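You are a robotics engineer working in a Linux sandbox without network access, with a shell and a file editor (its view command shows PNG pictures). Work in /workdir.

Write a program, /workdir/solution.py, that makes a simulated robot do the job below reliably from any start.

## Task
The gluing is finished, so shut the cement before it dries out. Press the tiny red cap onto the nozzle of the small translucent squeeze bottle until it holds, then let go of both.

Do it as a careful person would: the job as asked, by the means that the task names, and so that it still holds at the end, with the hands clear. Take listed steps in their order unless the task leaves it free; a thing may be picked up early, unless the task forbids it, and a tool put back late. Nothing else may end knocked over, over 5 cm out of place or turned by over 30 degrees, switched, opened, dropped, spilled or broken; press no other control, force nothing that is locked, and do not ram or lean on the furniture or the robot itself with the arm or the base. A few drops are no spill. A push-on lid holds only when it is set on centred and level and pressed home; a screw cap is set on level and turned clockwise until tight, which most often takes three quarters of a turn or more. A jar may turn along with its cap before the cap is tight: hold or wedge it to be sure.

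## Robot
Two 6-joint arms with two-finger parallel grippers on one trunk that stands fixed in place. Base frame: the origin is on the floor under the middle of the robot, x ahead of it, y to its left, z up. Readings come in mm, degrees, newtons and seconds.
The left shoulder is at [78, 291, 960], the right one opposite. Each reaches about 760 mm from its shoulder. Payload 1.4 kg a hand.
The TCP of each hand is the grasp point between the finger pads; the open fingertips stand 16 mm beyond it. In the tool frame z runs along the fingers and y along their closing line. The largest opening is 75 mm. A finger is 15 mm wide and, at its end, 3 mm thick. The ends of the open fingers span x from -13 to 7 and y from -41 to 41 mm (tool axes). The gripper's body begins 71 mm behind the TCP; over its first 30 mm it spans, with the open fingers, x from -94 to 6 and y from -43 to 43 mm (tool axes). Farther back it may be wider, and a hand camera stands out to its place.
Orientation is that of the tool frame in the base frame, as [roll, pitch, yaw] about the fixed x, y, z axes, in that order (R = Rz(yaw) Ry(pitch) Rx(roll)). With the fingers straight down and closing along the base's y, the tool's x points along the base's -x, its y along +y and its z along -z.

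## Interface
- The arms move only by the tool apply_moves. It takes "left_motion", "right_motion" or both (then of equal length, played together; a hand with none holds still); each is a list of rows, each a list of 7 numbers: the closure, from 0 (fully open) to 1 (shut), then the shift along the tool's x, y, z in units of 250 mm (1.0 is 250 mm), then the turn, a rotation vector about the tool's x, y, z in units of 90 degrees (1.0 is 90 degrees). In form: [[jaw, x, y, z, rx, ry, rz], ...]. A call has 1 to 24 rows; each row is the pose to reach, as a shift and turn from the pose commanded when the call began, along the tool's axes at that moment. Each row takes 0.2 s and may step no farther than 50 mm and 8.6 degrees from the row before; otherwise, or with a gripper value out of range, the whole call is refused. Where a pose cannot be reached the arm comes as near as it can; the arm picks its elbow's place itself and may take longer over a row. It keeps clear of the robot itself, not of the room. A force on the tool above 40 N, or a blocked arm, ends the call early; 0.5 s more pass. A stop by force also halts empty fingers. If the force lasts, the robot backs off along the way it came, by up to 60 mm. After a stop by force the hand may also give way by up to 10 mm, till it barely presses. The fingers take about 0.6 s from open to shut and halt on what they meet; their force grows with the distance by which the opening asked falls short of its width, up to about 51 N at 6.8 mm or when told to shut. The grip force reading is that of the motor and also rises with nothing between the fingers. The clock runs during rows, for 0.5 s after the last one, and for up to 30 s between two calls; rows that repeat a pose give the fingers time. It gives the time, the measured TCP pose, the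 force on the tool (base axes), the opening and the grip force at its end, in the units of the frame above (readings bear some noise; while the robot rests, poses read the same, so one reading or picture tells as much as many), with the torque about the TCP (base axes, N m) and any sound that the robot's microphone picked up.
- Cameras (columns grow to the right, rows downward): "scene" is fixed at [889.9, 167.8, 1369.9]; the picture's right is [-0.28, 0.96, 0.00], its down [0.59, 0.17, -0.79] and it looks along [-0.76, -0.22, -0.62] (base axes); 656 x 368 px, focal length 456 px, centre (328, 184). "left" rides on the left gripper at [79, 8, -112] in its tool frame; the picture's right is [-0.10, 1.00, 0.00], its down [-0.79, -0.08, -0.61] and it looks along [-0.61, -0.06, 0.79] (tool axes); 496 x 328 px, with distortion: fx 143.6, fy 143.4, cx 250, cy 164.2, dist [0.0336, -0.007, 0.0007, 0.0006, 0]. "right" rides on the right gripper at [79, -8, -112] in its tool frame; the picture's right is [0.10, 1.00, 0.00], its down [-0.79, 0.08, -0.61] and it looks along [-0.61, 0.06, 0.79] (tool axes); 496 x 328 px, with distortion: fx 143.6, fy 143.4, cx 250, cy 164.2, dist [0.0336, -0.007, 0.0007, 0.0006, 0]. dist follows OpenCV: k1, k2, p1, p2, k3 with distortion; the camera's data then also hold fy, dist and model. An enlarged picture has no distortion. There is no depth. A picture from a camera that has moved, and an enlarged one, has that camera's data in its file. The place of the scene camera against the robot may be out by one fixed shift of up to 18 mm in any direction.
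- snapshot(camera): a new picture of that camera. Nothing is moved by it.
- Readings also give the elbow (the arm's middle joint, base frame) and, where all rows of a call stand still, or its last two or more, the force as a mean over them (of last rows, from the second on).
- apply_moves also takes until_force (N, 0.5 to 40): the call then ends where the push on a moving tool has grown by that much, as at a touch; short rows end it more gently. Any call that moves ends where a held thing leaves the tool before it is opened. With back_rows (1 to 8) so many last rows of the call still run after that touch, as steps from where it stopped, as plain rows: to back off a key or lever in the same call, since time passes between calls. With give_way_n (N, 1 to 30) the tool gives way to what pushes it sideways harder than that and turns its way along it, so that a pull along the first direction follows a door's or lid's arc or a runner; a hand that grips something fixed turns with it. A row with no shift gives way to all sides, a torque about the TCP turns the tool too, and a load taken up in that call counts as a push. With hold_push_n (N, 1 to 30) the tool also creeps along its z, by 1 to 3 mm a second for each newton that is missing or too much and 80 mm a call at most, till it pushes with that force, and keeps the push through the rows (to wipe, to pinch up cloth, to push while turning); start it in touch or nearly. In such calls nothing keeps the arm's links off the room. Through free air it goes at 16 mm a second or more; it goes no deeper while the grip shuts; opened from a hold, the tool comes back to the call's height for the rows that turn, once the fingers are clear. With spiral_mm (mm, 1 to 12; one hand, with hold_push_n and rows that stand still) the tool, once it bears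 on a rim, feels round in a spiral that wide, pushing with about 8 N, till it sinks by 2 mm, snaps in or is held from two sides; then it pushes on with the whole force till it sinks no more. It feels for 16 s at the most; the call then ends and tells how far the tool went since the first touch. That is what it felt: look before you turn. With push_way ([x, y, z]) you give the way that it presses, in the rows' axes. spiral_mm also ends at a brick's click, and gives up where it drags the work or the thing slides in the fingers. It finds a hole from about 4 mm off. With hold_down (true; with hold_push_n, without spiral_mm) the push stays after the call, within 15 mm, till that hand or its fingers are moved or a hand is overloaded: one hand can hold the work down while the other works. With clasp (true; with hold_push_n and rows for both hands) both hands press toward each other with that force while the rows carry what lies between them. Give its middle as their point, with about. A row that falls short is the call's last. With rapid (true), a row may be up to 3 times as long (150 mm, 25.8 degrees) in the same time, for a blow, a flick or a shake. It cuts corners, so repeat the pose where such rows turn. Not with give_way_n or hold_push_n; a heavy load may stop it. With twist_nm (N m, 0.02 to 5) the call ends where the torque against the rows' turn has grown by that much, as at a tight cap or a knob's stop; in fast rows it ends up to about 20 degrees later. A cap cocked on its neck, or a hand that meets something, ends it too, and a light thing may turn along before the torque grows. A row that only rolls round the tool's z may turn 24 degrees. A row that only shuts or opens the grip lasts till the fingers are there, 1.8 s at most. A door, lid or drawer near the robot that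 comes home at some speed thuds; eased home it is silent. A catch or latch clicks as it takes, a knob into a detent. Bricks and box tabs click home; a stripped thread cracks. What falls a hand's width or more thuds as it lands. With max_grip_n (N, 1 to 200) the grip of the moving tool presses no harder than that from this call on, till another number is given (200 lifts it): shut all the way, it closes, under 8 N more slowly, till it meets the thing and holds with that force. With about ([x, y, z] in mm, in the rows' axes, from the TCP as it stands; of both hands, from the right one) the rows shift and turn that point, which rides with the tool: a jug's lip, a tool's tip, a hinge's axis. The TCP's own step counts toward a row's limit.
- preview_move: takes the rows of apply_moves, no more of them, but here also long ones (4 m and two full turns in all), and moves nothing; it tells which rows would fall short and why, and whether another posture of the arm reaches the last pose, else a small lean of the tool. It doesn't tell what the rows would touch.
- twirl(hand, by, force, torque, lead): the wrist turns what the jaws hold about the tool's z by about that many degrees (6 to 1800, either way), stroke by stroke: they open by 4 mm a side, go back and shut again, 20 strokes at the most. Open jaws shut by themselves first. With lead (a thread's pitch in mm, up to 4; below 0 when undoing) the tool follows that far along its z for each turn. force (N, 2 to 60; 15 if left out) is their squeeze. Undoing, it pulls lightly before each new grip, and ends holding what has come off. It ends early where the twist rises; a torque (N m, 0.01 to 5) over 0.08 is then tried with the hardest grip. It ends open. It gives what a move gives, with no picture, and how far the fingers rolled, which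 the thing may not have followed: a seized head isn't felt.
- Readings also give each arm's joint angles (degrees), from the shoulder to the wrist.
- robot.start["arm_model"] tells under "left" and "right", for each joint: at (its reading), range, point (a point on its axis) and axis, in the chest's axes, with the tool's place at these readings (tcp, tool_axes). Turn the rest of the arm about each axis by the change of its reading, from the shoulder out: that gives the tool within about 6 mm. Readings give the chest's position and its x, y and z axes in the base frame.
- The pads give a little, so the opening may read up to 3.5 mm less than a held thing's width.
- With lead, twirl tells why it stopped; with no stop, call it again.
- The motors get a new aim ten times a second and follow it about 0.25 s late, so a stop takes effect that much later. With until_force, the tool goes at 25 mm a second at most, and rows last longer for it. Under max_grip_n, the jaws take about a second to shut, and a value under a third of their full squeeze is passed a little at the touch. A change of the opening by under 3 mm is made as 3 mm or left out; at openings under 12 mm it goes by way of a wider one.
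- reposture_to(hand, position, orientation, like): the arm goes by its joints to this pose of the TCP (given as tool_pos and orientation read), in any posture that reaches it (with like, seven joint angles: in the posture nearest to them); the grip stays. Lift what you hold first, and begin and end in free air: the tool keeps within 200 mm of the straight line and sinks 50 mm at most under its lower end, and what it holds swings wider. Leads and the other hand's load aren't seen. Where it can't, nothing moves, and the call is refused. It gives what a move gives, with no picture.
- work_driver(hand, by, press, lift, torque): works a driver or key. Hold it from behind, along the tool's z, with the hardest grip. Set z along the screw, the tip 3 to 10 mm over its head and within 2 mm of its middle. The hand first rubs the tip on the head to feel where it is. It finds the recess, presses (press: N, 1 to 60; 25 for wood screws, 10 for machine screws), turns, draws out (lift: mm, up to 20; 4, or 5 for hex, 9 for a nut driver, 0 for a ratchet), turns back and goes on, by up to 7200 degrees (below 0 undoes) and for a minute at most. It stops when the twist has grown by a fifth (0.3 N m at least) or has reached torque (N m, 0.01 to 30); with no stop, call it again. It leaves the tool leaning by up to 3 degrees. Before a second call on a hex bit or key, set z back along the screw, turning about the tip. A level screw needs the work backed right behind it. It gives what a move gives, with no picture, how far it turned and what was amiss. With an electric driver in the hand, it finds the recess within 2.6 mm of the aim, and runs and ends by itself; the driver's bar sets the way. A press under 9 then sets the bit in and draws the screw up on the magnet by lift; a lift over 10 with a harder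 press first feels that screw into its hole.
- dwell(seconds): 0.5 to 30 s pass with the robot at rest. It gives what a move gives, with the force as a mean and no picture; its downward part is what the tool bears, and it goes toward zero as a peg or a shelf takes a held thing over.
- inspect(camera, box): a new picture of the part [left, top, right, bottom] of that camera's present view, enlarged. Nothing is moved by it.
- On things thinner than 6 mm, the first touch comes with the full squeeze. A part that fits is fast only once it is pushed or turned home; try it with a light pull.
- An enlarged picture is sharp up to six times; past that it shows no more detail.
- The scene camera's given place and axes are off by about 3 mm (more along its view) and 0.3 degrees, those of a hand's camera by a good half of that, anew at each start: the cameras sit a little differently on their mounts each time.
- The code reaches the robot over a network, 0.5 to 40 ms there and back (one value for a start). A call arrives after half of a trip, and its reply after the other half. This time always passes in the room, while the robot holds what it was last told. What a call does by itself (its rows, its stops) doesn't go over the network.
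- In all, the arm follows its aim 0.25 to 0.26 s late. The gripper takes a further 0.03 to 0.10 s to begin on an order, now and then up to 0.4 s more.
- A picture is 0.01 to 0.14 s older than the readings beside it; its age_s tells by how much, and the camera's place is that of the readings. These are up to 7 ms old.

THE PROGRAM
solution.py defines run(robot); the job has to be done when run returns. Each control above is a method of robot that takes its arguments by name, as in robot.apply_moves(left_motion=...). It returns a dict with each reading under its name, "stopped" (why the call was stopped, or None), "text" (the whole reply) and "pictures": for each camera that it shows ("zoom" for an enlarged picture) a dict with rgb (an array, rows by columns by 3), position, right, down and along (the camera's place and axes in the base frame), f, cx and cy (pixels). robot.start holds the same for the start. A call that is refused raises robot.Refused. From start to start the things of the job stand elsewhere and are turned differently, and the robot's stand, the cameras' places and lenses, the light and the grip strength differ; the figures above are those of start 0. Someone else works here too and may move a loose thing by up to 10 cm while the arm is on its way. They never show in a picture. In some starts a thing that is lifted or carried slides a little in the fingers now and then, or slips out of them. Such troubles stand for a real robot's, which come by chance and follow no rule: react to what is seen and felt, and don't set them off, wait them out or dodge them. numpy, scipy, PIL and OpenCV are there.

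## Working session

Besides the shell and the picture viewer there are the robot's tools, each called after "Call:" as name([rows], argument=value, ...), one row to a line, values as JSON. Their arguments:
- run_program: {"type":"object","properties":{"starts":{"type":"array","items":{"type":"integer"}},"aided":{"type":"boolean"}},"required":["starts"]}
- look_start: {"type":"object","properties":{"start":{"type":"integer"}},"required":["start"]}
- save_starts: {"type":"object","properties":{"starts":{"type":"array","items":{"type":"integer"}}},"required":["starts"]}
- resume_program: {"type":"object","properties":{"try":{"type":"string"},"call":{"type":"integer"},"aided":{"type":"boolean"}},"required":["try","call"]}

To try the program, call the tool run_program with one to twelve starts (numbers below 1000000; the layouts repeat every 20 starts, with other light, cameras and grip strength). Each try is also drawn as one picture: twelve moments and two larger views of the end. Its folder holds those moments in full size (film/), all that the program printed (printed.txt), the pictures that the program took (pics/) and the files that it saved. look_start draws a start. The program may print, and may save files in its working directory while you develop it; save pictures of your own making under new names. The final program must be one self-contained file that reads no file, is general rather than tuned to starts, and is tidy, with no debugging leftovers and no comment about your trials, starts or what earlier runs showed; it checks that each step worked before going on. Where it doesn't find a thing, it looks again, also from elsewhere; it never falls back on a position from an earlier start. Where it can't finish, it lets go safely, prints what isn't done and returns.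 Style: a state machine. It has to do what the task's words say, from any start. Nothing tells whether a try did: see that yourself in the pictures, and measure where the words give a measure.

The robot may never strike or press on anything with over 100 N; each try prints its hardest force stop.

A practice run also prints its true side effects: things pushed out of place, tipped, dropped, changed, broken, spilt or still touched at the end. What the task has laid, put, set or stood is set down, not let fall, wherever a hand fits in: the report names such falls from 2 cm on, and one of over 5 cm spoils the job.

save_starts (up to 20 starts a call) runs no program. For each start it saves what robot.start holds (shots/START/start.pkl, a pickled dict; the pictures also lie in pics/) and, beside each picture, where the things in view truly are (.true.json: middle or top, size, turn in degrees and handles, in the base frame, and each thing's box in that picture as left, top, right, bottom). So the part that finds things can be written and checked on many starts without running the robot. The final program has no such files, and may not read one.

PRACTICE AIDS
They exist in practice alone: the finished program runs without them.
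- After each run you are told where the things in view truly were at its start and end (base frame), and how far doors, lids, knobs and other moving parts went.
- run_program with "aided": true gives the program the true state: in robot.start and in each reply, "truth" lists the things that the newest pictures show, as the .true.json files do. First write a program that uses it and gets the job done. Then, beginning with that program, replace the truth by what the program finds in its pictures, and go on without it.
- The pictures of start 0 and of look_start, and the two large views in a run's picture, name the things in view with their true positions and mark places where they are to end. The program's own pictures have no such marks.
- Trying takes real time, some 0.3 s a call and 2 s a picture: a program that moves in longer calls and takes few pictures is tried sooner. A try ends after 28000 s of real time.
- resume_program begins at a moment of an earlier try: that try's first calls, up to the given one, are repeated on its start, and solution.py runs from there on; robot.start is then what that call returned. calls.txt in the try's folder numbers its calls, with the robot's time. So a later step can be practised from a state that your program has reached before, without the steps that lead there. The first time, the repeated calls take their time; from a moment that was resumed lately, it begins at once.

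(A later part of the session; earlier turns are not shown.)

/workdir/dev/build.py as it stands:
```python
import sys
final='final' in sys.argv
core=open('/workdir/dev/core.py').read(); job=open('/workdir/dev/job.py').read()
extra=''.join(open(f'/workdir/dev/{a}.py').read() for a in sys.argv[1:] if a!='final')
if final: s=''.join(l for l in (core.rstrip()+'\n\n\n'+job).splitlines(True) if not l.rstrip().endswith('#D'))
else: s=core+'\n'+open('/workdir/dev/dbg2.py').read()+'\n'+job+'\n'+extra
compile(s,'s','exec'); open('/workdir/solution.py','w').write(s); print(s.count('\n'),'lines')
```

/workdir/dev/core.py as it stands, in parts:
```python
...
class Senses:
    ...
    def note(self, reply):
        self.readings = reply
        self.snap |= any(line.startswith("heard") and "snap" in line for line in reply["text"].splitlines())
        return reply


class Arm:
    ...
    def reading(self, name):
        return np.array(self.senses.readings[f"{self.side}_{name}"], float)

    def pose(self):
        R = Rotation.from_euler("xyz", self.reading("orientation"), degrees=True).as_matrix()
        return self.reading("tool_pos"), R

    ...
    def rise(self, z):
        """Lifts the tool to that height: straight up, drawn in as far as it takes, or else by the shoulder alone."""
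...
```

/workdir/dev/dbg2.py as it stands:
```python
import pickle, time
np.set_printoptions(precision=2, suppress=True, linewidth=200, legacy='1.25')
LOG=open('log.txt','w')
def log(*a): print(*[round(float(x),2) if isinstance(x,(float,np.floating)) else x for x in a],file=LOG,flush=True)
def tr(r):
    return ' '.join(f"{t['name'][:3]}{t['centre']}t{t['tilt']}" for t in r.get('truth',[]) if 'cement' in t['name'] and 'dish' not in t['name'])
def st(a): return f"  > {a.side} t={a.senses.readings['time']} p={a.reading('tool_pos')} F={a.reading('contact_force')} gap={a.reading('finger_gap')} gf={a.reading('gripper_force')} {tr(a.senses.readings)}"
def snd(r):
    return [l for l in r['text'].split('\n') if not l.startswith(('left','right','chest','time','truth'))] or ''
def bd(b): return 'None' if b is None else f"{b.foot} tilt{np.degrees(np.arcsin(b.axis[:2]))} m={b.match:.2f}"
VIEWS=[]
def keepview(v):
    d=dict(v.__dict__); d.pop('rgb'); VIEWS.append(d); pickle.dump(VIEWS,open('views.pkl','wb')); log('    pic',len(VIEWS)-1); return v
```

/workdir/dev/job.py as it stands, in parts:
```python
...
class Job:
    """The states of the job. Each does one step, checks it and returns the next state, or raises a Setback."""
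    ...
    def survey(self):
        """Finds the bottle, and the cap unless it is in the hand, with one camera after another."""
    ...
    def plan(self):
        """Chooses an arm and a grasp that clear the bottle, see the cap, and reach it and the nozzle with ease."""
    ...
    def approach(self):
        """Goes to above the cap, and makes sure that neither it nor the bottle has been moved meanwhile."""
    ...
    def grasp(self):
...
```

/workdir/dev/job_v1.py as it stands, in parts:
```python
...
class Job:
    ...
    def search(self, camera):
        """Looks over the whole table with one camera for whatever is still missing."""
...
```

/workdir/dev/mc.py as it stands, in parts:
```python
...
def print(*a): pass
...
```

View /workdir/runs/058_start508/film.png

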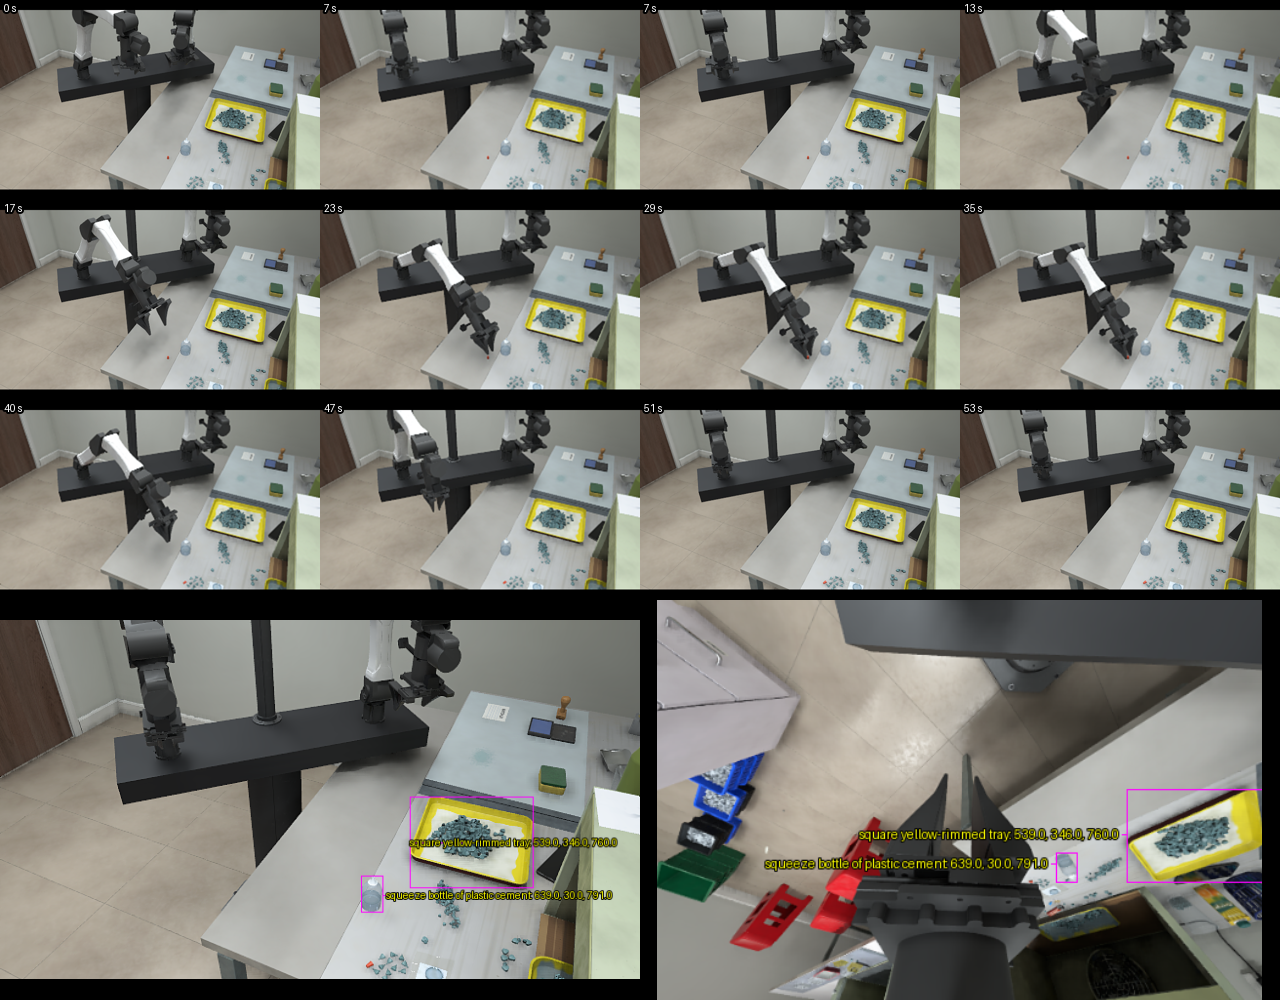

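```bash
cd /workdir; cat dev/x9.py | head -50; python3 - <<'E'
import glob,re,collections
rows=[]
for f in sorted(glob.glob('/workdir/runs/0[45]*_start*/log.txt')):
    n=int(f.split('/')[-2][:3])
    if n<45: continue
    L=open(f).read().split('\n'); out=[]
    prev=None
    for i,l in enumerate(L):
        m=re.search(r'> (\w+) t=.* gap=([\d.]+) gf=([\d.]+)',l)
        if m:
            g,F=float(m[2]),float(m[3])
            if prev and prev[0]==m[1] and 19<prev[1]<25 and 4<g<9 and F>1: out.append(f'{m[1][0]}{g}/{F:.0f}')
            prev=(m[1],g)
    rows.append((f.split('/')[-2][:3]+'_'+f.split('/')[-2][9:],out))
print(' | '.join(f"{a}: {' '.join(b)}" for a,b in rows if b)[:6000])
al=[float(x.split('/')[1]) for a,b in rows for x in b]
import numpy as np
print(len(al),np.histogram(al,[0,5,10,15,20,25,30,35,40,50,70]))
E
```

```text
def run(robot):
    job=Job(robot); job.survey(); job.plan(); job.approach(); a=job.worker
    def rd(): return f"{a.reading('gripper_force'):.0f}"
    class Stop(Exception): pass
    grip=a.grip
    def g2(gap):
        if gap<10: raise Stop
        grip(gap)
    a.grip=g2
    try: job.grasp()
    except Stop: pass
    def rows(*gs,**k): a.senses.note(robot.apply_moves(**{a.side+'_motion':[[1-g/75,0,0,0,0,0,0] for g in gs]},**k))
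    res={}
    for rep in range(5):
        for name,calls in dict(A=[(22,22),(5.2,5.2)],B=[(14,14),(5.2,5.2)],C=[(14,),(10,),(5.2,5.2)],D=[(22,),(18,14,10,5.2,5.2)],E=[(22,),(5.2,)],F=[(14,),(5.2,)]).items():
            for c in calls: rows(*c)
            res.setdefault(name,[]).append(rd())
    log('RES',' | '.join(k+' '+' '.join(v) for k,v in res.items())); rows(30); a.gap=30; a.rise(900)
045_320: r6.3/42 | 045_321: r6.8/44 | 045_323: r6.6/48 | 045_324: r7.0/48 | 045_325: r6.4/47 | 045_326: r6.7/47 | 045_328: r6.9/42 | 045_330: r7.5/16 | 045_331: r6.8/46 | 045_333: r7.2/17 | 045_335: r8.0/21 | 045_337: r7.2/15 | 046_340: r7.4/10 | 046_341: r6.8/44 | 046_345: r7.3/15 | 046_346: r7.0/47 | 046_348: r7.1/13 | 046_349: l7.0/43 | 046_353: r7.2/23 | 046_355: r6.6/48 | 047_362: r6.8/40 | 047_363: r6.8/48 | 047_367: r6.5/50 | 047_368: r7.0/41 | 047_369: l6.9/41 | 047_372: r7.5/17 | 047_373: r6.8/47 | 047_374: r6.8/48 | 047_375: r6.6/46 | 047_376: r6.9/15 | 047_378: r6.6/46 | 047_379: r6.8/44 | 048_380: r6.9/13 l6.5/8 r6.7/41 | 048_381: r6.6/43 r8.1/19 r7.2/10 | 048_382: r6.8/12 l7.2/14 l7.0/40 | 048_384: r6.2/51 l7.0/45 r6.2/49 | 048_385: r7.0/46 l7.7/43 r6.8/45 | 048_387: r6.8/16 r6.5/48 l7.3/16 | 048_388: r7.0/14 l7.0/39 l6.6/43 | 048_389: l6.9/43 l7.3/13 | 048_390: r7.0/14 l7.4/36 r7.0/39 | 048_392: r7.2/16 r8.0/19 r7.2/13 | 048_397: r6.5/47 l6.2/9 | 048_399: r6.9/44 r7.2/42 r6.8/42 | 049_382: r7.0/12 r6.8/41 | 049_383: r7.6/44 l7.1/43 r6.9/9 | 049_386: r6.8/46 r6.6/47 | 049_390: r7.4/15 l7.0/39 r7.8/17 | 049_391: r6.6/46 r6.9/45 l6.4/48 | 049_392: r6.5/11 | 049_393: r7.0/45 r8.0/28 l6.4/49 r7.0/43 r5.8/49 r6.7/46 | 049_394: r6.6/47 r7.1/16 l7.0/13 | 049_395: r7.4/18 l6.8/46 r6.4/46 | 049_396: r6.1/45 r6.5/8 r7.2/14 | 049_397: r6.2/47 | 049_398: r6.8/45 r6.8/13 r5.0/47 r6.5/9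 | 050_392: r6.8/15 r7.6/41 r7.2/13 | 050_393: r7.0/47 r7.0/48 l6.7/46 | 050_395: r7.0/15 l5.2/48 l6.8/46 | 050_397: r6.5/9 r6.7/44 | 050_398: r6.5/46 r7.9/42 l7.9/42 r6.8/46 | 050_400: r6.7/42 r7.8/40 l7.1/14 l6.4/42 | 050_406: r6.2/46 r6.6/48 | 050_408: r7.2/19 r6.9/40 l6.6/43 | 050_409: r7.1/15 r6.8/14 l7.3/9 | 050_410: r7.5/11 r6.8/40 | 050_411: r6.6/43 r7.0/44 l7.0/45 l6.6/46 | 050_417: r6.8/45 r6.8/45 | 051_122: r7.3/9 | 051_125: r6.2/49 | 051_19: r7.2/16 | 051_26: r6.3/9 | 051_32: r6.8/43 r7.1/39 r7.1/38 | 051_34: r7.0/46 | 051_348: r7.7/16 | 051_409: l7.0/44 | 051_428: r7.1/9 | 051_429: l6.8/44 | 051_433: r7.0/46 | 051_435: r6.8/43 | 052_348: r7.0/12 | 052_368: r7.5/20 | 052_440: r6.7/42 | 052_441: r6.8/42 | 052_442: r7.1/13 | 052_443: r6.2/49 | 052_444: r6.5/51 | 052_445: r7.3/12 | 052_446: r6.7/48 | 052_447: r6.6/49 | 052_450: r6.7/42 | 052_451: r6.7/46 | 053_460: r6.8/10 | 053_461: r6.7/44 | 053_463: r6.7/47 | 053_464: r7.3/17 | 053_465: r7.2/45 | 053_466: r7.0/47 | 053_468: r7.3/14 | 053_470: r6.8/39 | 053_471: r6.8/43 | 053_473: r6.8/47 | 053_475: r6.9/46 | 053_477: r6.8/41 | 054_480: r7.1/14 r7.8/39 l7.8/25 l6.7/42 | 054_481: r6.7/44 l6.9/42 r7.8/40 l6.7/44 | 054_482: r6.7/42 | 054_484: r6.5/46 r6.5/48 | 054_485: r6.6/48 r7.6/45 l7.4/45 l6.8/46 | 054_487: r6.7/50 l7.7/45 r6.6/49 | 054_488: r6.7/43 r7.7/41 l6.7/41 l6.7/43 r7.0/40 | 054_489: l7.3/20 | 054_492: r7.2/14 r7.6/41 l7.0/42 l6.8/42 | 054_496: r6.3/47 r6.8/10 | 054_497: r6.8/47 l7.5/44 r7.8/39 l7.2/42 | 054_499: r6.7/46 r7.4/42 l6.4/10 | 056_1000: r7.8/18 | 058_1003: r6.6/9 | 058_503: r7.2/16 | 058_508: r6.6/44 | 058_509: l6.6/44 | 058_510: r7.3/13 | 058_513: r6.8/46 | 058_515: r6.6/49 | 058_518: r6.7/45 | 058_523: r6.2/7 | 058_528: r7.0/37 | 058_529: l6.6/44 | 058_548: r7.2/13
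223 (array([  0,  12,  30,  24,   4,   2,   0,  10, 137,   4]), array([ 0,  5, 10, 15, 20, 25, 30, 35, 40, 50, 70]))
```

```bash
cd /workdir; python3 - <<'E'
import glob,re
for f in sorted(glob.glob('/workdir/runs/0*_start*/log.txt')):
    L=open(f).read().split('\n'); prev={}
    for i,l in enumerate(L):
        m=re.search(r'> (\w+) t=([\d.]+) p=\[([^\]]*)\].* gap=([\d.]+) gf=([\d.]+)(.*)',l)
        if m:
            if 'left the tool' in l:
                red=re.search(r'red\[[^\]]*\]t\d+',l)
                nxt=[re.search(r'red\[[^\]]*\]t\d+',x) for x in L[i:i+25]]; nxt=[x[0] for x in nxt if x]
                print(f.split('/')[-2],'before',prev.get(m[1]),'now gap',m[4],'p',' '.join(m[3].split()),red and red[0],nxt[-1:] , 'thud' in l)
            prev[m[1]]=(m[4],m[5])
E
grep -h "RES" runs/04[1-4]_*/log.txt | cut -c1-250; sed -n 1,40p dev/x7.py; sed -n 1,40p dev/x6.py
```

```text
017_start12 before ('7.0', '30.8') now gap 0.0 p 462.3 4.7 877.5 None [] True
027_start9 before ('7.4', '22.8') now gap 0.0 p 606.4 70.4 891.2 red[530.0, 99.0, 754.0]t96 ['red[525.0, 92.0, 754.0]t96'] True
037_start128 before ('6.6', '24.3') now gap 0.0 p 585.2 9.2 784.2 red[640.0, 30.0, 834.0]t0 ['red[640.0, 30.0, 834.0]t0'] False
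037_start129 before ('7.5', '22.6') now gap 0.0 p 572. 47.8 902.8 red[677.0, -46.0, 754.0]t96 ['red[677.0, -46.0, 754.0]t96'] True
039_start169 before ('7.4', '25.1') now gap 0.0 p 595.8 -85.1 873.9 red[737.0, -65.0, 754.0]t96 ['red[737.0, -65.0, 754.0]t96'] True
040_start132 before ('6.9', '39.5') now gap 0.0 p 561. -128.1 807.1 None [] True
040_start9 before ('6.7', '43.5') now gap 0.0 p 595.3 -84. 815.8 None [] True
041_start220 before ('6.6', '4.9') now gap 6.3 p 335.9 47.4 876.8 red[334.0, 39.0, 856.0]t4 ['red[334.0, 38.0, 868.0]t3'] False
041_start242 before ('7.5', '10.7') now gap 5.4 p 458.6 0.8 894.1 red[448.0, -82.0, 754.0]t96 ['red[448.0, -82.0, 754.0]t96'] False
042_start221 before ('16.4', '0.1') now gap 11.4 p 568.3 -49.5 772.4 red[574.0, -50.0, 756.0]t0 ['red[574.0, -50.0, 756.0]t1'] False
042_start5 before ('16.3', '0.0') now gap 6.8 p 570.7 -121.8 774.6 red[574.0, -123.0, 756.0]t0 ['red[574.0, -122.0, 756.0]t0'] False
046_start355 before ('5.3', '40.9') now gap 5.3 p 530.4 -106.6 857.3 red[531.0, -100.0, 844.0]t2 ['red[525.0, -103.0, 866.0]t1'] False
049_start393 before ('6.7', '18.8') now gap 4.2 p 331.7 266.6 988.5 red[266.0, 222.0, 756.0]t0 ['red[266.0, 222.0, 756.0]t0'] True
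049_start393 before ('7.4', '24.8') now gap 6.1 p 472.8 -7.1 890.3 red[226.0, 286.0, 754.0]t96 ['red[226.0, 286.0, 754.0]t96'] True
049_start398 before ('5.8', '7.8') now gap 4.3 p 413.7 -8.9 893.6 red[553.0, 42.0, 754.0]t96 ['red[563.0, 41.0, 754.0]t96'] True
049_start398 before ('22.0', '0.1') now gap 5.0 p 564.4 36.2 773.2 red[565.0, 45.0, 755.0]t97 ['red[446.0, 24.0, 756.0]t0'] False
050_start410 before ('7.5', '11.2') now gap 5.2 p 585. -78.4 859. red[575.0, -66.0, 756.0]t0 ['red[575.0, -66.0, 756.0]t0'] True
051_start32 before ('7.1', '18.8') now gap 5.0 p 565.5 -126.7 866. red[548.0, -93.0, 754.0]t96 ['red[543.0, -105.0, 754.0]t96'] True
054_start488 before ('6.7', '40.8') now gap 5.4 p 515.6 -61.7 840.9 red[502.0, -9.0, 754.0]t96 ['red[464.0, -74.0, 754.0]t96'] True
058_start508 before ('6.6', '43.2') now gap 6.0 p 633.9 -48.3 873.2 red[773.0, -35.0, 754.0]t96 ['red[773.0, -35.0, 754.0]t96'] True
RES A 14 14 43 41 14 | B 14 14 41 39 15 | C 14 14 43 12 15 | D 14 41 40 14 15 | E 15 42 41 14 15 | F 14 41 41 15 15
RES A 42 45 9 9 9 | B 44 9 9 10 10 | C 44 9 10 9 10 | D 45 8 9 10 10 | E 46 9 9 10 9 | F 46 10 10 10 10
RES A 40 42 8 43 8 | B 40 38 8 11 6 | C 42 8 11 11 9 | D 11 7 8 42 8 | E 41 8 9 12 8 | F 12 7 8 8 8
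def run(robot):
    job = Job(robot); arm = job.worker
    job.overlook(arm, WORK_AREA); print(st(arm), arm.chain(arm.aim)[0])
    arm.hold_still(); print(st(arm), arm.chain(arm.aim)[0], arm.reply['text'][-300:])
    job.park(arm); print(st(arm), arm.chain(arm.aim)[0])
def run(robot):
    job = Job(robot); arm = job.worker
    job.park(job.watcher); arm.gap = 7
    for lean, r in ((52, 560), (34, 520), (46, 640)):
        heading = 18
        R = hand_axes(heading, lean); p = arm.points[0] * [1, 1, 0] + r * heading_vector(heading) + UP * 750 - R @ CORNER
        arm.move(arm.need(p + 60 * UP, R)); arm.glide(p - 8 * UP, R)
        job.held = Body(CAP, CORNER)
        rest = arm.aim
        per_newton = np.degrees(np.degrees(job.levers()) @ -UP / 1000 / STIFFNESS)
        start = arm.pose()[0]; out = []
        try:
            for peak in (3, 6, 9, 12, 15, 19):
                arm.play([rest + per_newton * (3 + (peak - 3) * k) for k in eased(10) + [1, 1] + [1 - s for s in eased(10)]])
                out.append(f"{peak}:{arm.reading('contact_force')}/{arm.pose()[0] - start}\n")
        except Setback as e:
            out.append('BLOCK ' + arm.reply['stopped'][:40])
        print(lean, per_newton, *out)
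        arm.rise(830)
```

```bash
cd /workdir; cat > dev/r2.py <<'E'
import glob,re,numpy as np
rows=[]
for f in sorted(glob.glob('/workdir/runs/0[45]*_start*/log.txt')):
    n=int(f.split('/')[-2][:3])
    if n<43: continue
    L=open(f).read().split('\n'); prev=None; lean=None; err=None; g22=None
    for i,l in enumerate(L):
        if l.startswith('plan ['): lean=float(l.replace(']',' ').replace('[',' ').split()[4])
        if l.startswith('grasp ['): err=[float(x) for x in l.replace(']',' ').replace('[',' ').split()[1:4]]
        m=re.search(r'> (\w+) t=([\d.]+).* gap=([\d.]+) gf=([\d.]+)',l)
        if m:
            t,g,F=float(m[2]),float(m[3]),float(m[4])
            if prev and prev[0]==m[1] and 19<prev[1]<25 and 4<g<9 and F>1:
                h=[x for x in L[i:i+5] if x.startswith('hold [')]
                if h:
                    hv=[float(x) for x in h[0].replace(']',' ').replace('[',' ').split()[1:8]]
                    rows.append((F,g,lean,*err,*hv,prev[1],t-prev[2],m[1]=='left'))
            prev=(m[1],g,t)
a=np.array(rows); np.set_printoptions(precision=2,suppress=True,linewidth=200)
full=a[:,0]>30
names='F gap lean e_fwd e_side e_up hx hy hz dx dy dz dang g22 dt left'.split()
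for k,nm in enumerate(names): print(nm,'full %.2f±%.2f'%(a[full,k].mean(),a[full,k].std()),'light %.2f±%.2f'%(a[~full,k].mean(),a[~full,k].std()))
print(full.sum(),(~full).sum())
for lo,hi in ((20,25),(25,30),(30,36),(36,44),(44,53)):
    s=(a[:,2]>lo)&(a[:,2]<=hi); print(lo,hi,s.sum(),full[s].mean())
print(np.c_[np.sort(a[full,14])[::8]].T, np.c_[np.sort(a[~full,14])[::4]].T)
import cv2
im=np.full((700,1400,3),255,np.uint8)
for r,fl in zip(a,full):
    c=(0,0,255) if fl else (0,160,0)
    cv2.circle(im,(int(350+(r[6]-7.5)*90),int(350+(r[8]-18.3)*90)),5,c,-1)
    cv2.circle(im,(int(1050+r[4]*200),int(350+(r[13]-22)*300)),5,c,-1)
cv2.imwrite('/tmp/a.png',im)
E
python3 dev/r2.py
```

```text
F full 45.02±2.77 light 13.70±3.30
gap full 6.72±0.23 light 7.12±0.34
lean full 37.11±8.06 light 38.62±8.46
e_fwd full -0.05±0.93 light 0.08±1.07
e_side full 0.11±0.64 light 0.10±0.71
e_up full -0.10±0.60 light -0.11±0.61
hx full 7.65±1.02 light 7.63±1.05
hy full -0.08±0.16 light -0.06±0.15
hz full 17.38±0.72 light 17.51±0.98
dx full -0.37±0.38 light -0.38±0.51
dy full -0.19±0.59 light -0.18±0.68
dz full -0.30±0.26 light -0.26±0.38
dang full 1.82±1.08 light 1.91±1.00
g22 full 21.90±0.25 light 22.10±0.30
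dt full 1.29±0.13 light 1.25±0.21
left full 0.17±0.37 light 0.09±0.28
131 68
20 25 15 0.8
25 30 7 0.42857142857142855
30 36 101 0.6732673267326733
36 44 34 0.6764705882352942
44 53 42 0.5952380952380952
[[0.9 1.1 1.1 1.2 1.2 1.2 1.2 1.2 1.3 1.3 1.4 1.4 1.4 1.4 1.4 1.4 1.6]] [[0.9 1.1 1.1 1.1 1.1 1.1 1.2 1.2 1.2 1.2 1.2 1.2 1.2 1.2 1.4 1.6 1.8]]
```

View /tmp/a.png

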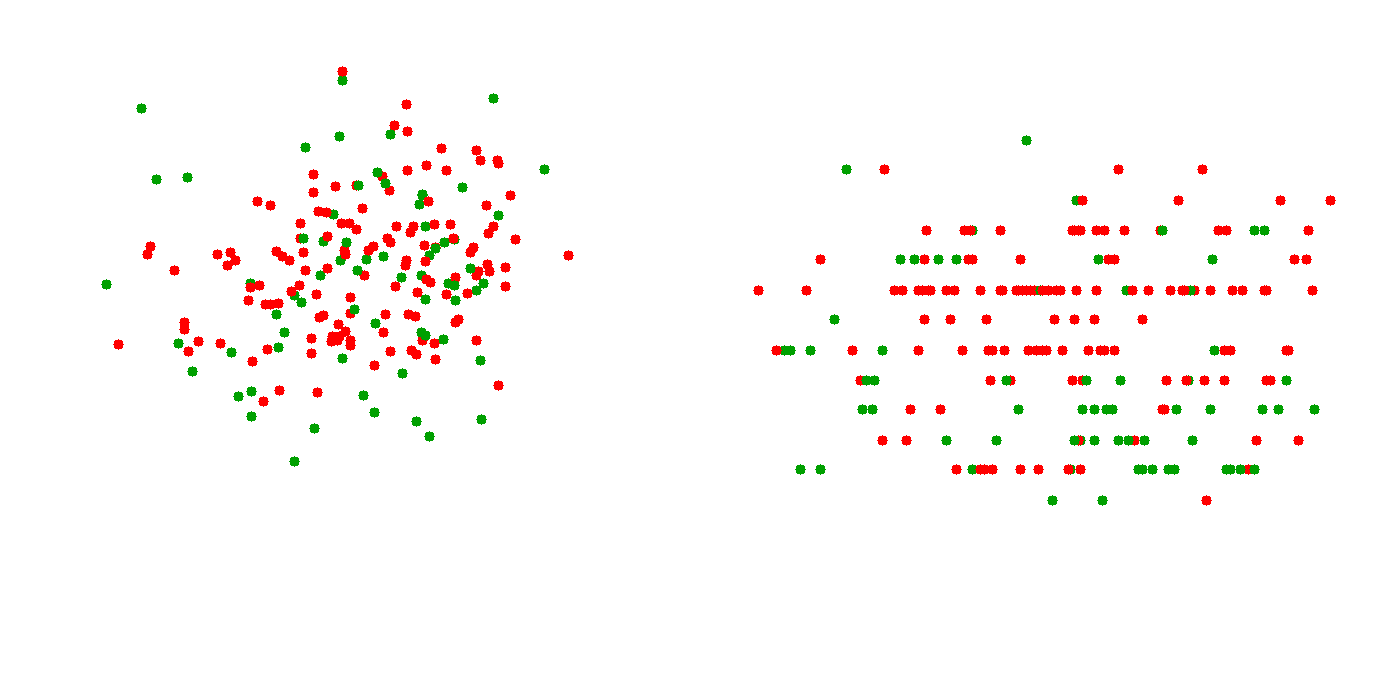

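```bash
cd /workdir; cat dev/x8.py | head -40; for d in runs/042_*; do echo $d; tail -n 4 $d/log.txt | cut -c1-420; done | head -50; grep -n "max_grip" dev/*_v5.py dev/*_v3.py | head
```

```text
_gp=grasp_point
def run(robot):
    global grasp_point
    job=Job(robot); job.survey(); job.plan()
    dz=1.3 if job.worker.side=='left' else -1.0
    grasp_point=lambda cap,R:_gp(cap,R)+dz*UP
    job.approach(); a=job.worker; n=0
    try:
        job.grasp(); g=a.reading('finger_gap'); h=job.held.foot; p,R=a.chain(a.aim)[:2]
        for n in range(1,9):
            a.glide(above(a,p),R); a.glide(p,R)
        job.check_hold(); print(a.side,'gap',g,a.reading('finger_gap'),h,job.held.foot-h,'kept')
    except Setback as e: print(a.side,'gap',g,h,'lost in cycle',n,e)
runs/042_start221
  > right t=43.9 p=[569.  -49.  772.9] F=[-0.1  0.7  0.9] gap=7.2 gf=5.3 squ[409.0, -22.0, 791.0]t0 red[574.0, -51.0, 757.0]t3  
  > right t=44.8 p=[568.3 -49.4 772.5] F=[-3.5 -1.8 -0.1] gap=16.4 gf=0.1 squ[409.0, -22.0, 791.0]t0 red[573.0, -50.0, 756.0]t0  
  > right t=45.8 p=[568.3 -49.5 772.4] F=[-0.6  0.   0.3] gap=11.4 gf=0.5 squ[409.0, -22.0, 791.0]t0 red[574.0, -50.0, 756.0]t0 ['stopped in row 2 (right hand): the held thing left the tool; the commanded pose is now the measured one'] 
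still   > right t=46.5 p=[568.3 -49.4 772.5] F=[0.3 0.2 0.7] gap=6.4 gf=41.0 squ[409.0, -22.0, 791.0]t0 red[574.0, -50.0, 756.0]t1
runs/042_start3
  > right t=90.0 p=[609.4 -21.9 760. ] F=[ 1.   0.3 -0.2] gap=16.6 gf=0.1 squ[556.0, 19.0, 791.0]t0 red[608.0, -11.0, 756.0]t0  
MAX 0,12:6.9/49.6 0,12:7.1/24.2 0,7:6.9/36.9 0,7:6.9/42.1 5,12:6.9/25.0 5,12:7.1/17.6 3,12:6.9/14.0 3,12:6.4/59.1
  > right t=91.1 p=[609.4 -21.9 760. ] F=[-0.3 -0.8  0.4] gap=39.6 gf=0.1 squ[556.0, 19.0, 791.0]t0 red[608.0, -11.0, 756.0]t0  
  > right t=94.3 p=[597.6 -27.5 867.5] F=[ 4.2  1.9 -1.2] gap=39.6 gf=0.0 squ[556.0, 19.0, 791.0]t0 red[608.0, -11.0, 756.0]t0  
runs/042_start4
  > right t=88.2 p=[532.4 -10.8 775.8] F=[0. 0. 0.] gap=15.7 gf=0.1 squ[342.0, 26.0, 791.0]t0 red[539.0, -13.0, 756.0]t0  
MAX 0,12:6.6/42.1 0,12:7.0/26.8 0,7:6.6/40.9 0,7:6.6/45.0 5,12:6.6/44.2 5,12:7.0/22.0 3,12:7.0/20.6 3,12:6.6/39.7
  > right t=89.3 p=[532.5 -11.  775.8] F=[0.  0.2 0.4] gap=39.5 gf=0.1 squ[342.0, 26.0, 791.0]t0 red[539.0, -13.0, 756.0]t0  
  > right t=92.3 p=[530.9 -12.8 868.9] F=[-0.5  0.1 -2.7] gap=39.5 gf=0.1 squ[342.0, 26.0, 791.0]t0 red[539.0, -13.0, 756.0]t0  
runs/042_start5
  > right t=46.4 p=[ 569.9 -121.2  774.2] F=[-0.3  0.6  0. ] gap=7.6 gf=7.0 squ[368.0, 53.0, 791.0]t0 red[574.0, -122.0, 757.0]t1  
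  > right t=47.3 p=[ 570.4 -120.9  774.3] F=[1.9 1.2 0. ] gap=16.3 gf=0.0 squ[368.0, 53.0, 791.0]t0 red[574.0, -122.0, 756.0]t0  
  > right t=48.9 p=[ 570.7 -121.8  774.6] F=[-0.2  0.   0.3] gap=6.8 gf=40.9 squ[368.0, 53.0, 791.0]t0 red[574.0, -123.0, 756.0]t0 ['stopped in row 2 (right hand): the held thing left the tool; the commanded pose is now the measured one'] 
still   > right t=50.2 p=[ 570.5 -121.3  774.4] F=[-1.4 -0.6  0.8] gap=11.8 gf=0.0 squ[368.0, 53.0, 791.0]t0 red[574.0, -122.0, 756.0]t0
dev/core_v5.py:607:        self.play([self.aim] * 2, max_grip_n=force)
dev/core_v3.py:588:        self.play([self.aim] * 2, max_grip_n=force)
```

```bash
cd /workdir; cat > dev/x15.py <<'E'
def run(robot):
    import time
    job=Job(robot); job.survey(); job.plan(); job.approach(); a=job.worker
    class Stop(Exception): pass
    grip=a.grip
    def g2(gap):
        if gap<10: raise Stop
        grip(gap)
    a.grip=g2
    try: job.grasp()
    except Stop: pass
    def rows(*gs,**k): return a.senses.note(robot.apply_moves(**{a.side+'_motion':[[1-g/75,0,0,0,0,0,0] for g in gs]},**k))
    rng=np.random.default_rng(int(a.pose()[0][0]*10)); out=[]
    for rep in range(36):
        gap=[5.2,5.8,6.4][rep%3]; op=rng.choice([13,17,22]); 
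        if rep==0: op=22
        else: rows(op,op)
        g0=a.reading('finger_gap'); wait=rng.choice([0,0.03,0.06]); time.sleep(wait); t0=a.senses.readings['time']
        r=rows(gap,gap)
        log('G',gap,op,g0,wait,r['time']-t0,a.reading('finger_gap'),a.reading('gripper_force'),a.pose()[0],tr(r),snd(r))
    rows(30); a.gap=30; a.rise(900)
E
python3 dev/build.py x15
```

```text
1353 lines
```

Call:
run_program(starts=[540,541,544,546,547,551], aided=true)

```text
start 540: the program ran to its end; ended at 115 s after 93 calls; force stops 0; side effects: none; picture: runs/059_start540/film.png
truly, at the start (base frame, mm): squeeze bottle of plastic cement middle [337.0, 43.0, 791.0], turned 175.0 degrees; red cap of the cement bottle middle [573.0, -49.0, 756.0], turned -45.0 degrees; square yellow-rimmed tray middle [469.0, 346.0, 760.0], turned -42.0 degrees
truly, at the end (base frame, mm): squeeze bottle of plastic cement middle [337.0, 43.0, 791.0], turned 175.0 degrees; red cap of the cement bottle middle [573.0, -50.0, 756.0], turned -51.0 degrees; plain-headed moulding middle [688.0, 90.0, 754.0], turned -20.0 degrees; clear cement dish middle [762.0, 66.0, 753.0], turned -45.0 degrees; black-headed moulding middle [844.0, -86.0, 754.0], turned 105.0 degrees; square yellow-rimmed tray middle [469.0, 346.0, 760.0], turned -42.0 degrees; black-headed moulding middle [851.0, -145.0, 754.0], turned -115.0 degrees; gas lighter middle [897.0, 113.0, 755.0], turned 157.0 degrees

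start 541: the program ran to its end; ended at 116 s after 95 calls; force stops 0; side effects: none; picture: runs/059_start541/film.png
truly, at the start (base frame, mm): squeeze bottle of plastic cement middle [409.0, -22.0, 791.0], turned 127.0 degrees; red cap of the cement bottle middle [573.0, -49.0, 756.0], turned -45.0 degrees; square yellow-rimmed tray middle [469.0, 346.0, 760.0], turned -42.0 degrees
truly, at the end (base frame, mm): squeeze bottle of plastic cement middle [409.0, -22.0, 791.0], turned 127.0 degrees; red cap of the cement bottle middle [577.0, -49.0, 756.0], turned -50.0 degrees; plain-headed moulding middle [688.0, 90.0, 754.0], turned -20.0 degrees; clear cement dish middle [762.0, 66.0, 753.0], turned -45.0 degrees; square yellow-rimmed tray middle [469.0, 346.0, 760.0], turned -42.0 degrees; black-headed moulding middle [851.0, -145.0, 754.0], turned -115.0 degrees; gas lighter middle [897.0, 113.0, 755.0], turned 157.0 degrees

start 544: the program ran to its end; ended at 118 s after 97 calls; force stops 0; side effects: none; picture: runs/059_start544/film.png
truly, at the start (base frame, mm): squeeze bottle of plastic cement middle [342.0, 25.0, 791.0], turned -171.0 degrees; red cap of the cement bottle middle [537.0, -14.0, 756.0], turned -45.0 degrees; square yellow-rimmed tray middle [433.0, 381.0, 760.0], turned -42.0 degrees
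truly, at the end (base frame, mm): squeeze bottle of plastic cement middle [342.0, 25.0, 791.0], turned -171.0 degrees; red cap of the cement bottle middle [538.0, -15.0, 756.0], turned -45.0 degrees; plain-headed moulding middle [653.0, 125.0, 754.0], turned -20.0 degrees; clear cement dish middle [726.0, 101.0, 753.0], turned -45.0 degrees; black-headed moulding middle [803.0, -70.0, 754.0], turned 155.0 degrees; black-headed moulding middle [809.0, -50.0, 754.0], turned 105.0 degrees; black-headed moulding middle [805.0, -91.0, 754.0], turned -165.0 degrees; square yellow-rimmed tray middle [433.0, 381.0, 760.0], turned -42.0 degrees; black-headed moulding middle [816.0, -110.0, 754.0], turned -115.0 degrees; gas lighter middle [862.0, 148.0, 755.0], turned 157.0 degrees

start 546: the program ran to its end; ended at 114 s after 93 calls; force stops 0; side effects: none; picture: runs/059_start546/film.png
truly, at the start (base frame, mm): squeeze bottle of plastic cement middle [414.0, -19.0, 791.0], turned -83.0 degrees; red cap of the cement bottle middle [537.0, -85.0, 756.0], turned -45.0 degrees; square yellow-rimmed tray middle [433.0, 310.0, 760.0], turned -42.0 degrees
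truly, at the end (base frame, mm): squeeze bottle of plastic cement middle [414.0, -19.0, 791.0], turned -83.0 degrees; red cap of the cement bottle middle [539.0, -86.0, 756.0], turned -51.0 degrees; plain-headed moulding middle [653.0, 55.0, 754.0], turned -20.0 degrees; clear cement dish middle [726.0, 30.0, 753.0], turned -45.0 degrees; square yellow-rimmed tray middle [433.0, 310.0, 760.0], turned -42.0 degrees; gas lighter middle [862.0, 78.0, 755.0], turned 157.0 degrees; sponge middle [304.0, 658.0, 769.0]; mobile phone middle [577.0, 464.0, 754.0], turned 23.0 degrees

start 547: the program ran to its end; ended at 121 s after 99 calls; force stops 0; side effects: none; picture: runs/059_start547/film.png
truly, at the start (base frame, mm): squeeze bottle of plastic cement middle [419.0, 18.0, 791.0], turned 110.0 degrees; square yellow-rimmed tray middle [469.0, 417.0, 760.0], turned -42.0 degrees; plain-headed moulding middle [688.0, 161.0, 754.0], turned -20.0 degrees
truly, at the end (base frame, mm): squeeze bottle of plastic cement middle [419.0, 18.0, 791.0], turned 110.0 degrees; red cap of the cement bottle middle [574.0, 22.0, 756.0], turned -43.0 degrees; plain-headed moulding middle [688.0, 161.0, 754.0], turned -20.0 degrees; clear cement dish middle [761.0, 137.0, 753.0], turned -45.0 degrees; black-headed moulding middle [851.0, -74.0, 754.0], turned -115.0 degrees; square yellow-rimmed tray middle [469.0, 417.0, 760.0], turned -42.0 degrees; plate moulding middle [775.0, 279.0, 752.0], turned 125.0 degrees; plate moulding middle [762.0, 291.0, 752.0], turned 15.0 degrees; plate moulding middle [778.0, 294.0, 752.0], turned -35.0 degrees; plain-headed moulding middle [749.0, 327.0, 754.0], turned 75.0 degrees; gas lighter middle [897.0, 184.0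, 755.0], turned 157.0 degrees; black-headed moulding middle [759.0, 344.0, 754.0], turned -125.0 degrees

start 551: the program ran to its end; ended at 118 s after 99 calls; force stops 0; side effects: none; picture: runs/059_start551/film.png
truly, at the start (base frame, mm): squeeze bottle of plastic cement middle [384.0, -9.0, 791.0], turned 61.0 degrees; red cap of the cement bottle middle [537.0, -85.0, 756.0], turned -45.0 degrees; square yellow-rimmed tray middle [433.0, 311.0, 760.0], turned -42.0 degrees
truly, at the end (base frame, mm): squeeze bottle of plastic cement middle [384.0, -9.0, 791.0], turned 61.0 degrees; red cap of the cement bottle middle [537.0, -84.0, 756.0], turned -53.0 degrees; plain-headed moulding middle [653.0, 55.0, 754.0], turned -20.0 degrees; clear cement dish middle [726.0, 31.0, 753.0], turned -45.0 degrees; square yellow-rimmed tray middle [433.0, 311.0, 760.0], turned -42.0 degrees; gas lighter middle [862.0, 78.0, 755.0], turned 157.0 degrees; sponge middle [304.0, 658.0, 769.0]; mobile phone middle [577.0, 464.0, 754.0], turned 23.0 degrees
```

```bash
cd /workdir; python3 - <<'E'
import glob,re,numpy as np
al=[]
for f in sorted(glob.glob('/workdir/runs/059_*/log.txt')):
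    r=[[float(x) for x in l.split()[1:8]] for l in open(f) if l.startswith('G ')]
    a=np.array(r); al.append(a)
    print(f.split('/')[-2],' '.join(f"{x[6]:.0f}"+('|' if i%3==2 else '') for i,x in enumerate(a)))
    print('   gap ',' '.join(f"{x[5]:.1f}"+('|' if i%3==2 else '') for i,x in enumerate(a)))
    print('   open',' '.join(f"{x[2]-x[1]:+.1f}"+('|' if i%3==2 else '') for i,x in enumerate(a)))
a=np.vstack(al); full=a[:,6]>30
for k,n in ((0,'gap'),(1,'open'),(3,'wait')):
    print(n,[(v,round(full[a[:,k]==v].mean(),2),round(np.median(a[(a[:,k]==v)&~full,6]),1)) for v in np.unique(a[:,k])])
print('dt',[(v,(abs(a[:,4]-v)<.05).sum(),round(full[abs(a[:,4]-v)<.05].mean(),2)) for v in np.unique(a[:,4].round(1))])
E
grep "^G" runs/059_start540/log.txt | cut -c1-170 | head -14
```

```text
059_start540 43 8 38| 41 10 38| 42 8 38| 39 9 38| 39 8 39| 39 9 38| 39 8 38| 40 8 37| 39 8 38| 41 9 39| 41 40 8| 40 8 38|
   gap  7.0 7.3 6.8| 6.8 7.3 7.0| 6.8 7.3 6.8| 6.8 7.3 6.8| 6.8 7.3 7.0| 7.0 7.3 7.0| 7.0 7.3 7.0| 7.0 7.6 7.0| 7.0 7.6 7.0| 7.0 7.6 7.0| 7.0 7.0 7.8| 7.0 7.6 7.0|
   open -0.1 -0.1 +0.4| -0.4 -0.3 +0.3| +0.0 -0.3 +0.3| -0.3 -0.1 +0.3| -0.1 -0.1 +0.4| -0.1 +0.0 +0.4| +0.0 +0.0 +0.4| -0.1 +0.0 +0.4| -0.1 +0.0 -0.6| +0.0 +0.0 +0.6| -0.1 +0.2 +0.1| -0.3 -0.1 -0.3|
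059_start541 12 43 40| 10 41 39| 10 45 40| 10 42 2| 11 6 5| 13 7 5| 13 7 6| 12 8 5| 6 6 40| 9 8 40| 9 8 40| 8 8 40|
   gap  7.3 6.7 6.7| 7.3 6.7 6.7| 7.3 6.6 6.7| 7.3 6.4 7.4| 6.9 7.2 7.2| 6.9 7.2 7.2| 6.8 7.0 7.2| 6.7 6.9 6.7| 6.7 6.6 5.9| 6.5 6.5 5.9| 6.5 6.5 5.9| 6.5 6.5 5.9|
   open -0.4 +0.3 -0.3| -0.3 +0.3 -0.3| -0.3 +0.3 -0.4| -0.3 +0.3 +0.4| +0.4 -0.1 +0.1| +0.2 -0.1 +0.1| +0.2 -0.2 +0.1| +0.1 -0.3 -0.1| -0.3 -0.3 -0.4| -0.1 -0.5 -0.5| -0.1 -0.5 +0.5| -0.1 +0.5 +0.5|
059_start544 46 11 13| 14 15 46| 48 46 9| 47 46 9| 47 47 9| 14 46 10| 48 11 44| 48 10 42| 47 10 43| 46 10 43| 46 10 43| 48 9 43|
   gap  7.0 7.8 7.5| 7.3 7.3 7.0| 7.0 7.0 7.8| 7.0 7.0 7.8| 7.0 7.0 7.5| 7.3 7.0 7.8| 7.0 7.8 7.0| 7.0 7.5 7.0| 7.0 7.8 7.0| 7.0 7.5 7.0| 7.0 7.5 7.0| 7.0 7.5 7.0|
   open -0.2 +0.1 -0.3| -0.4 +0.4 +0.4| +0.0 +0.1 +0.0| -0.2 +0.2 +0.1| -0.4 +0.2 +0.0| -0.4 +0.4 +0.0| -0.3 +0.1 -0.4| -0.1 +0.0 -0.4| -0.1 +0.1 -0.4| -0.1 +0.0 -0.4| -0.2 -0.2 +0.4| -0.1 +0.0 -0.4|
059_start546 45 9 45| 10 45 10| 15 45 11| 15 44 11| 15 44 10| 14 42 10| 14 42 10| 14 43 10| 14 44 11| 14 43 10| 14 43 11| 14 43 10|
   gap  6.8 7.4 6.8| 7.4 6.8 7.4| 7.1 6.8 7.4| 7.1 6.8 7.4| 7.4 6.8 7.4| 7.4 6.8 7.4| 7.4 6.8 7.4| 7.4 6.8 7.4| 7.4 6.8 7.4| 7.4 6.8 7.4| 7.4 6.8 7.4| 7.4 6.8 7.4|
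   open +0.0 +0.0 -0.6| -0.3 +0.4 -0.3| +0.4 +0.3 -0.3| +0.4 +0.1 -0.3| +0.3 +0.3 -0.3| +0.3 +0.3 -0.3| +0.3 +0.3 -0.3| +0.3 +0.3 -0.3| +0.3 +0.4 -0.3| +0.4 +0.3 -0.3| +0.3 +0.4 +0.0| +0.6 +0.3 +0.1|
059_start547 49 45 44| 13 46 4| 14 46 6| 15 8 6| 15 8 6| 14 9 6| 13 9 6| 14 9 4| 9 46 5| 8 46 6| 8 45 42| 9 45 0|
   gap  6.3 6.3 6.3| 7.0 6.3 7.4| 7.0 6.3 7.0| 7.0 7.0 7.0| 7.0 7.0 7.0| 6.7 7.0 7.0| 6.7 7.0 7.0| 6.7 6.7 6.7| 6.3 5.9 6.7| 6.3 5.9 6.7| 6.3 5.5 5.5| 6.3 5.5 7.4|
   open -0.2 +0.4 +0.3| +0.3 -0.1 +0.4| +0.4 -0.2 +0.2| +0.0 +0.0 +0.2| +0.0 -0.1 -0.1| +0.3 -0.2 -0.1| +0.2 -0.4 +0.0| +0.0 -0.5 -0.2| -0.2 +0.3 -0.2| -0.5 +0.4 -0.4| -0.4 +0.2 -0.5| -0.4 +0.4 -0.4|
059_start551 44 45 10| 46 11 43| 45 43 10| 45 43 10| 44 45 9| 44 43 9| 44 42 10| 43 43 8| 41 44 9| 41 42 9| 43 42 9| 43 41 9|
   gap  6.8 6.8 7.2| 6.8 7.2 6.8| 6.8 6.8 7.2| 6.8 6.8 7.2| 6.8 6.8 7.6| 6.8 6.8 7.6| 6.8 6.8 7.6| 6.8 6.8 7.6| 6.8 6.8 7.6| 6.8 6.8 7.6| 6.8 6.8 7.6| 6.8 6.8 7.6|
   open -0.3 -0.1 -0.3| +0.5 -0.3 +0.4| -0.3 -0.3 -0.3| +0.4 -0.3 -0.3| +0.4 -0.3 -0.1| +0.4 -0.3 -0.1| +0.4 -0.3 +0.0| -0.3 +0.1 +0.1| -0.5 +0.0 +0.1| -0.3 -0.1 -0.3| -0.7 -0.3 -0.1| -0.5 -0.3 -0.1|
gap [(np.float64(5.2), np.float64(0.5), np.float64(13.2)), (np.float64(5.8), np.float64(0.53), np.float64(8.6)), (np.float64(6.4), np.float64(0.4), np.float64(9.0))]
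open [(np.float64(13.0), np.float64(0.37), np.float64(9.3)), (np.float64(17.0), np.float64(0.53), np.float64(9.0)), (np.float64(22.0), np.float64(0.51), np.float64(9.6))]
wait [(np.float64(0.0), np.float64(0.44), np.float64(9.3)), (np.float64(0.03), np.float64(0.5), np.float64(9.8)), (np.float64(0.06), np.float64(0.49), np.float64(9.2))]
dt [(np.float64(0.9), np.int64(7), np.float64(0.29)), (np.float64(1.0), np.int64(19), np.float64(0.53)), (np.float64(1.1), np.int64(47), np.float64(0.15)), (np.float64(1.2), np.int64(61), np.float64(0.23)), (np.float64(1.3), np.int64(19), np.float64(1.0)), (np.float64(1.4), np.int64(50), np.float64(0.96)), (np.float64(1.5), np.int64(1), np.float64(1.0)), (np.float64(1.6), np.int64(5), np.float64(0.2)), (np.float64(1.7), np.int64(1), np.float64(0.0)), (np.float64(1.8), np.int64(2), np.float64(0.0)), (np.float64(1.9), np.int64(2), np.float64(0.5)), (np.float64(2.0), np.int64(1), np.float64(0.0)), (np.float64(2.2), np.int64(1), np.float64(0.0))]
G 5.2 22 21.9 0.03 1.4 7.0 42.9 [569.6 -44.7 775.1] squ[337.0, 43.0, 791.0]t0 red[573.0, -49.0, 756.0]t2 
G 5.8 22 21.9 0.06 1.1 7.3 8.5 [569.7 -45.  774.8] squ[337.0, 43.0, 791.0]t0 red[573.0, -49.0, 756.0]t0 
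G 6.4 22 22.4 0.0 1.3 6.8 38.0 [568.4 -45.4 774.3] squ[337.0, 43.0, 791.0]t0 red[573.0, -49.0, 756.0]t0 
G 5.2 22 21.6 0.06 1.2 6.8 40.8 [568.3 -45.3 774.2] squ[337.0, 43.0, 791.0]t0 red[573.0, -49.0, 756.0]t0 
G 5.8 13 12.7 0.03 1.6 7.3 10.0 [568.4 -45.4 774.2] squ[337.0, 43.0, 791.0]t0 red[573.0, -49.0, 757.0]t2 
G 6.4 17 17.3 0.03 1.6 7.0 38.5 [568.5 -45.8 774.1] squ[337.0, 43.0, 791.0]t0 red[573.0, -49.0, 757.0]t2 
G 5.2 17 17.0 0.03 1.3 6.8 41.5 [568.5 -45.6 774.1] squ[337.0, 43.0, 791.0]t0 red[573.0, -49.0, 757.0]t2 
G 5.8 17 16.7 0.03 1.1 7.3 8.4 [568.3 -45.4 774. ] squ[337.0, 43.0, 791.0]t0 red[573.0, -49.0, 756.0]t0 
G 6.4 17 17.3 0.06 1.4 6.8 37.6 [568.5 -45.7 774. ] squ[337.0, 43.0, 791.0]t0 red[573.0, -49.0, 756.0]t0 
G 5.2 17 16.7 0.03 1.0 6.8 38.8 [568.4 -45.6 774. ] squ[337.0, 43.0, 791.0]t0 red[573.0, -49.0, 756.0]t0 
G 5.8 22 21.9 0.0 1.1 7.3 8.8 [568.5 -45.7 774. ] squ[337.0, 43.0, 791.0]t0 red[573.0, -50.0, 756.0]t0 
G 6.4 17 17.3 0.03 1.3 6.8 37.6 [568.5 -45.7 774. ] squ[337.0, 43.0, 791.0]t0 red[573.0, -50.0, 756.0]t0 
G 5.2 22 21.9 0.0 1.4 6.8 39.0 [568.5 -45.8 773.9] squ[337.0, 43.0, 791.0]t0 red[573.0, -50.0, 756.0]t0 
G 5.8 22 21.9 0.03 1.1 7.3 8.1 [568.3 -45.4 773.9] squ[337.0, 43.0, 791.0]t0 red[573.0, -50.0, 756.0]t0 
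```

```bash
cd /workdir; python3 - <<'E'
s=open('dev/x15.py').read()
s=s.replace("for rep in range(36):","for rep in range(44):").replace("gap=[5.2,5.8,6.4][rep%3]; op=rng.choice([13,17,22]); ","gap=round(6.2-0.08*(rep%22),2); op=14").replace("wait=rng.choice([0,0.03,0.06])","wait=0")
open('dev/x16.py','w').write(s)
E
python3 dev/build.py x16
```

```text
1353 lines
```

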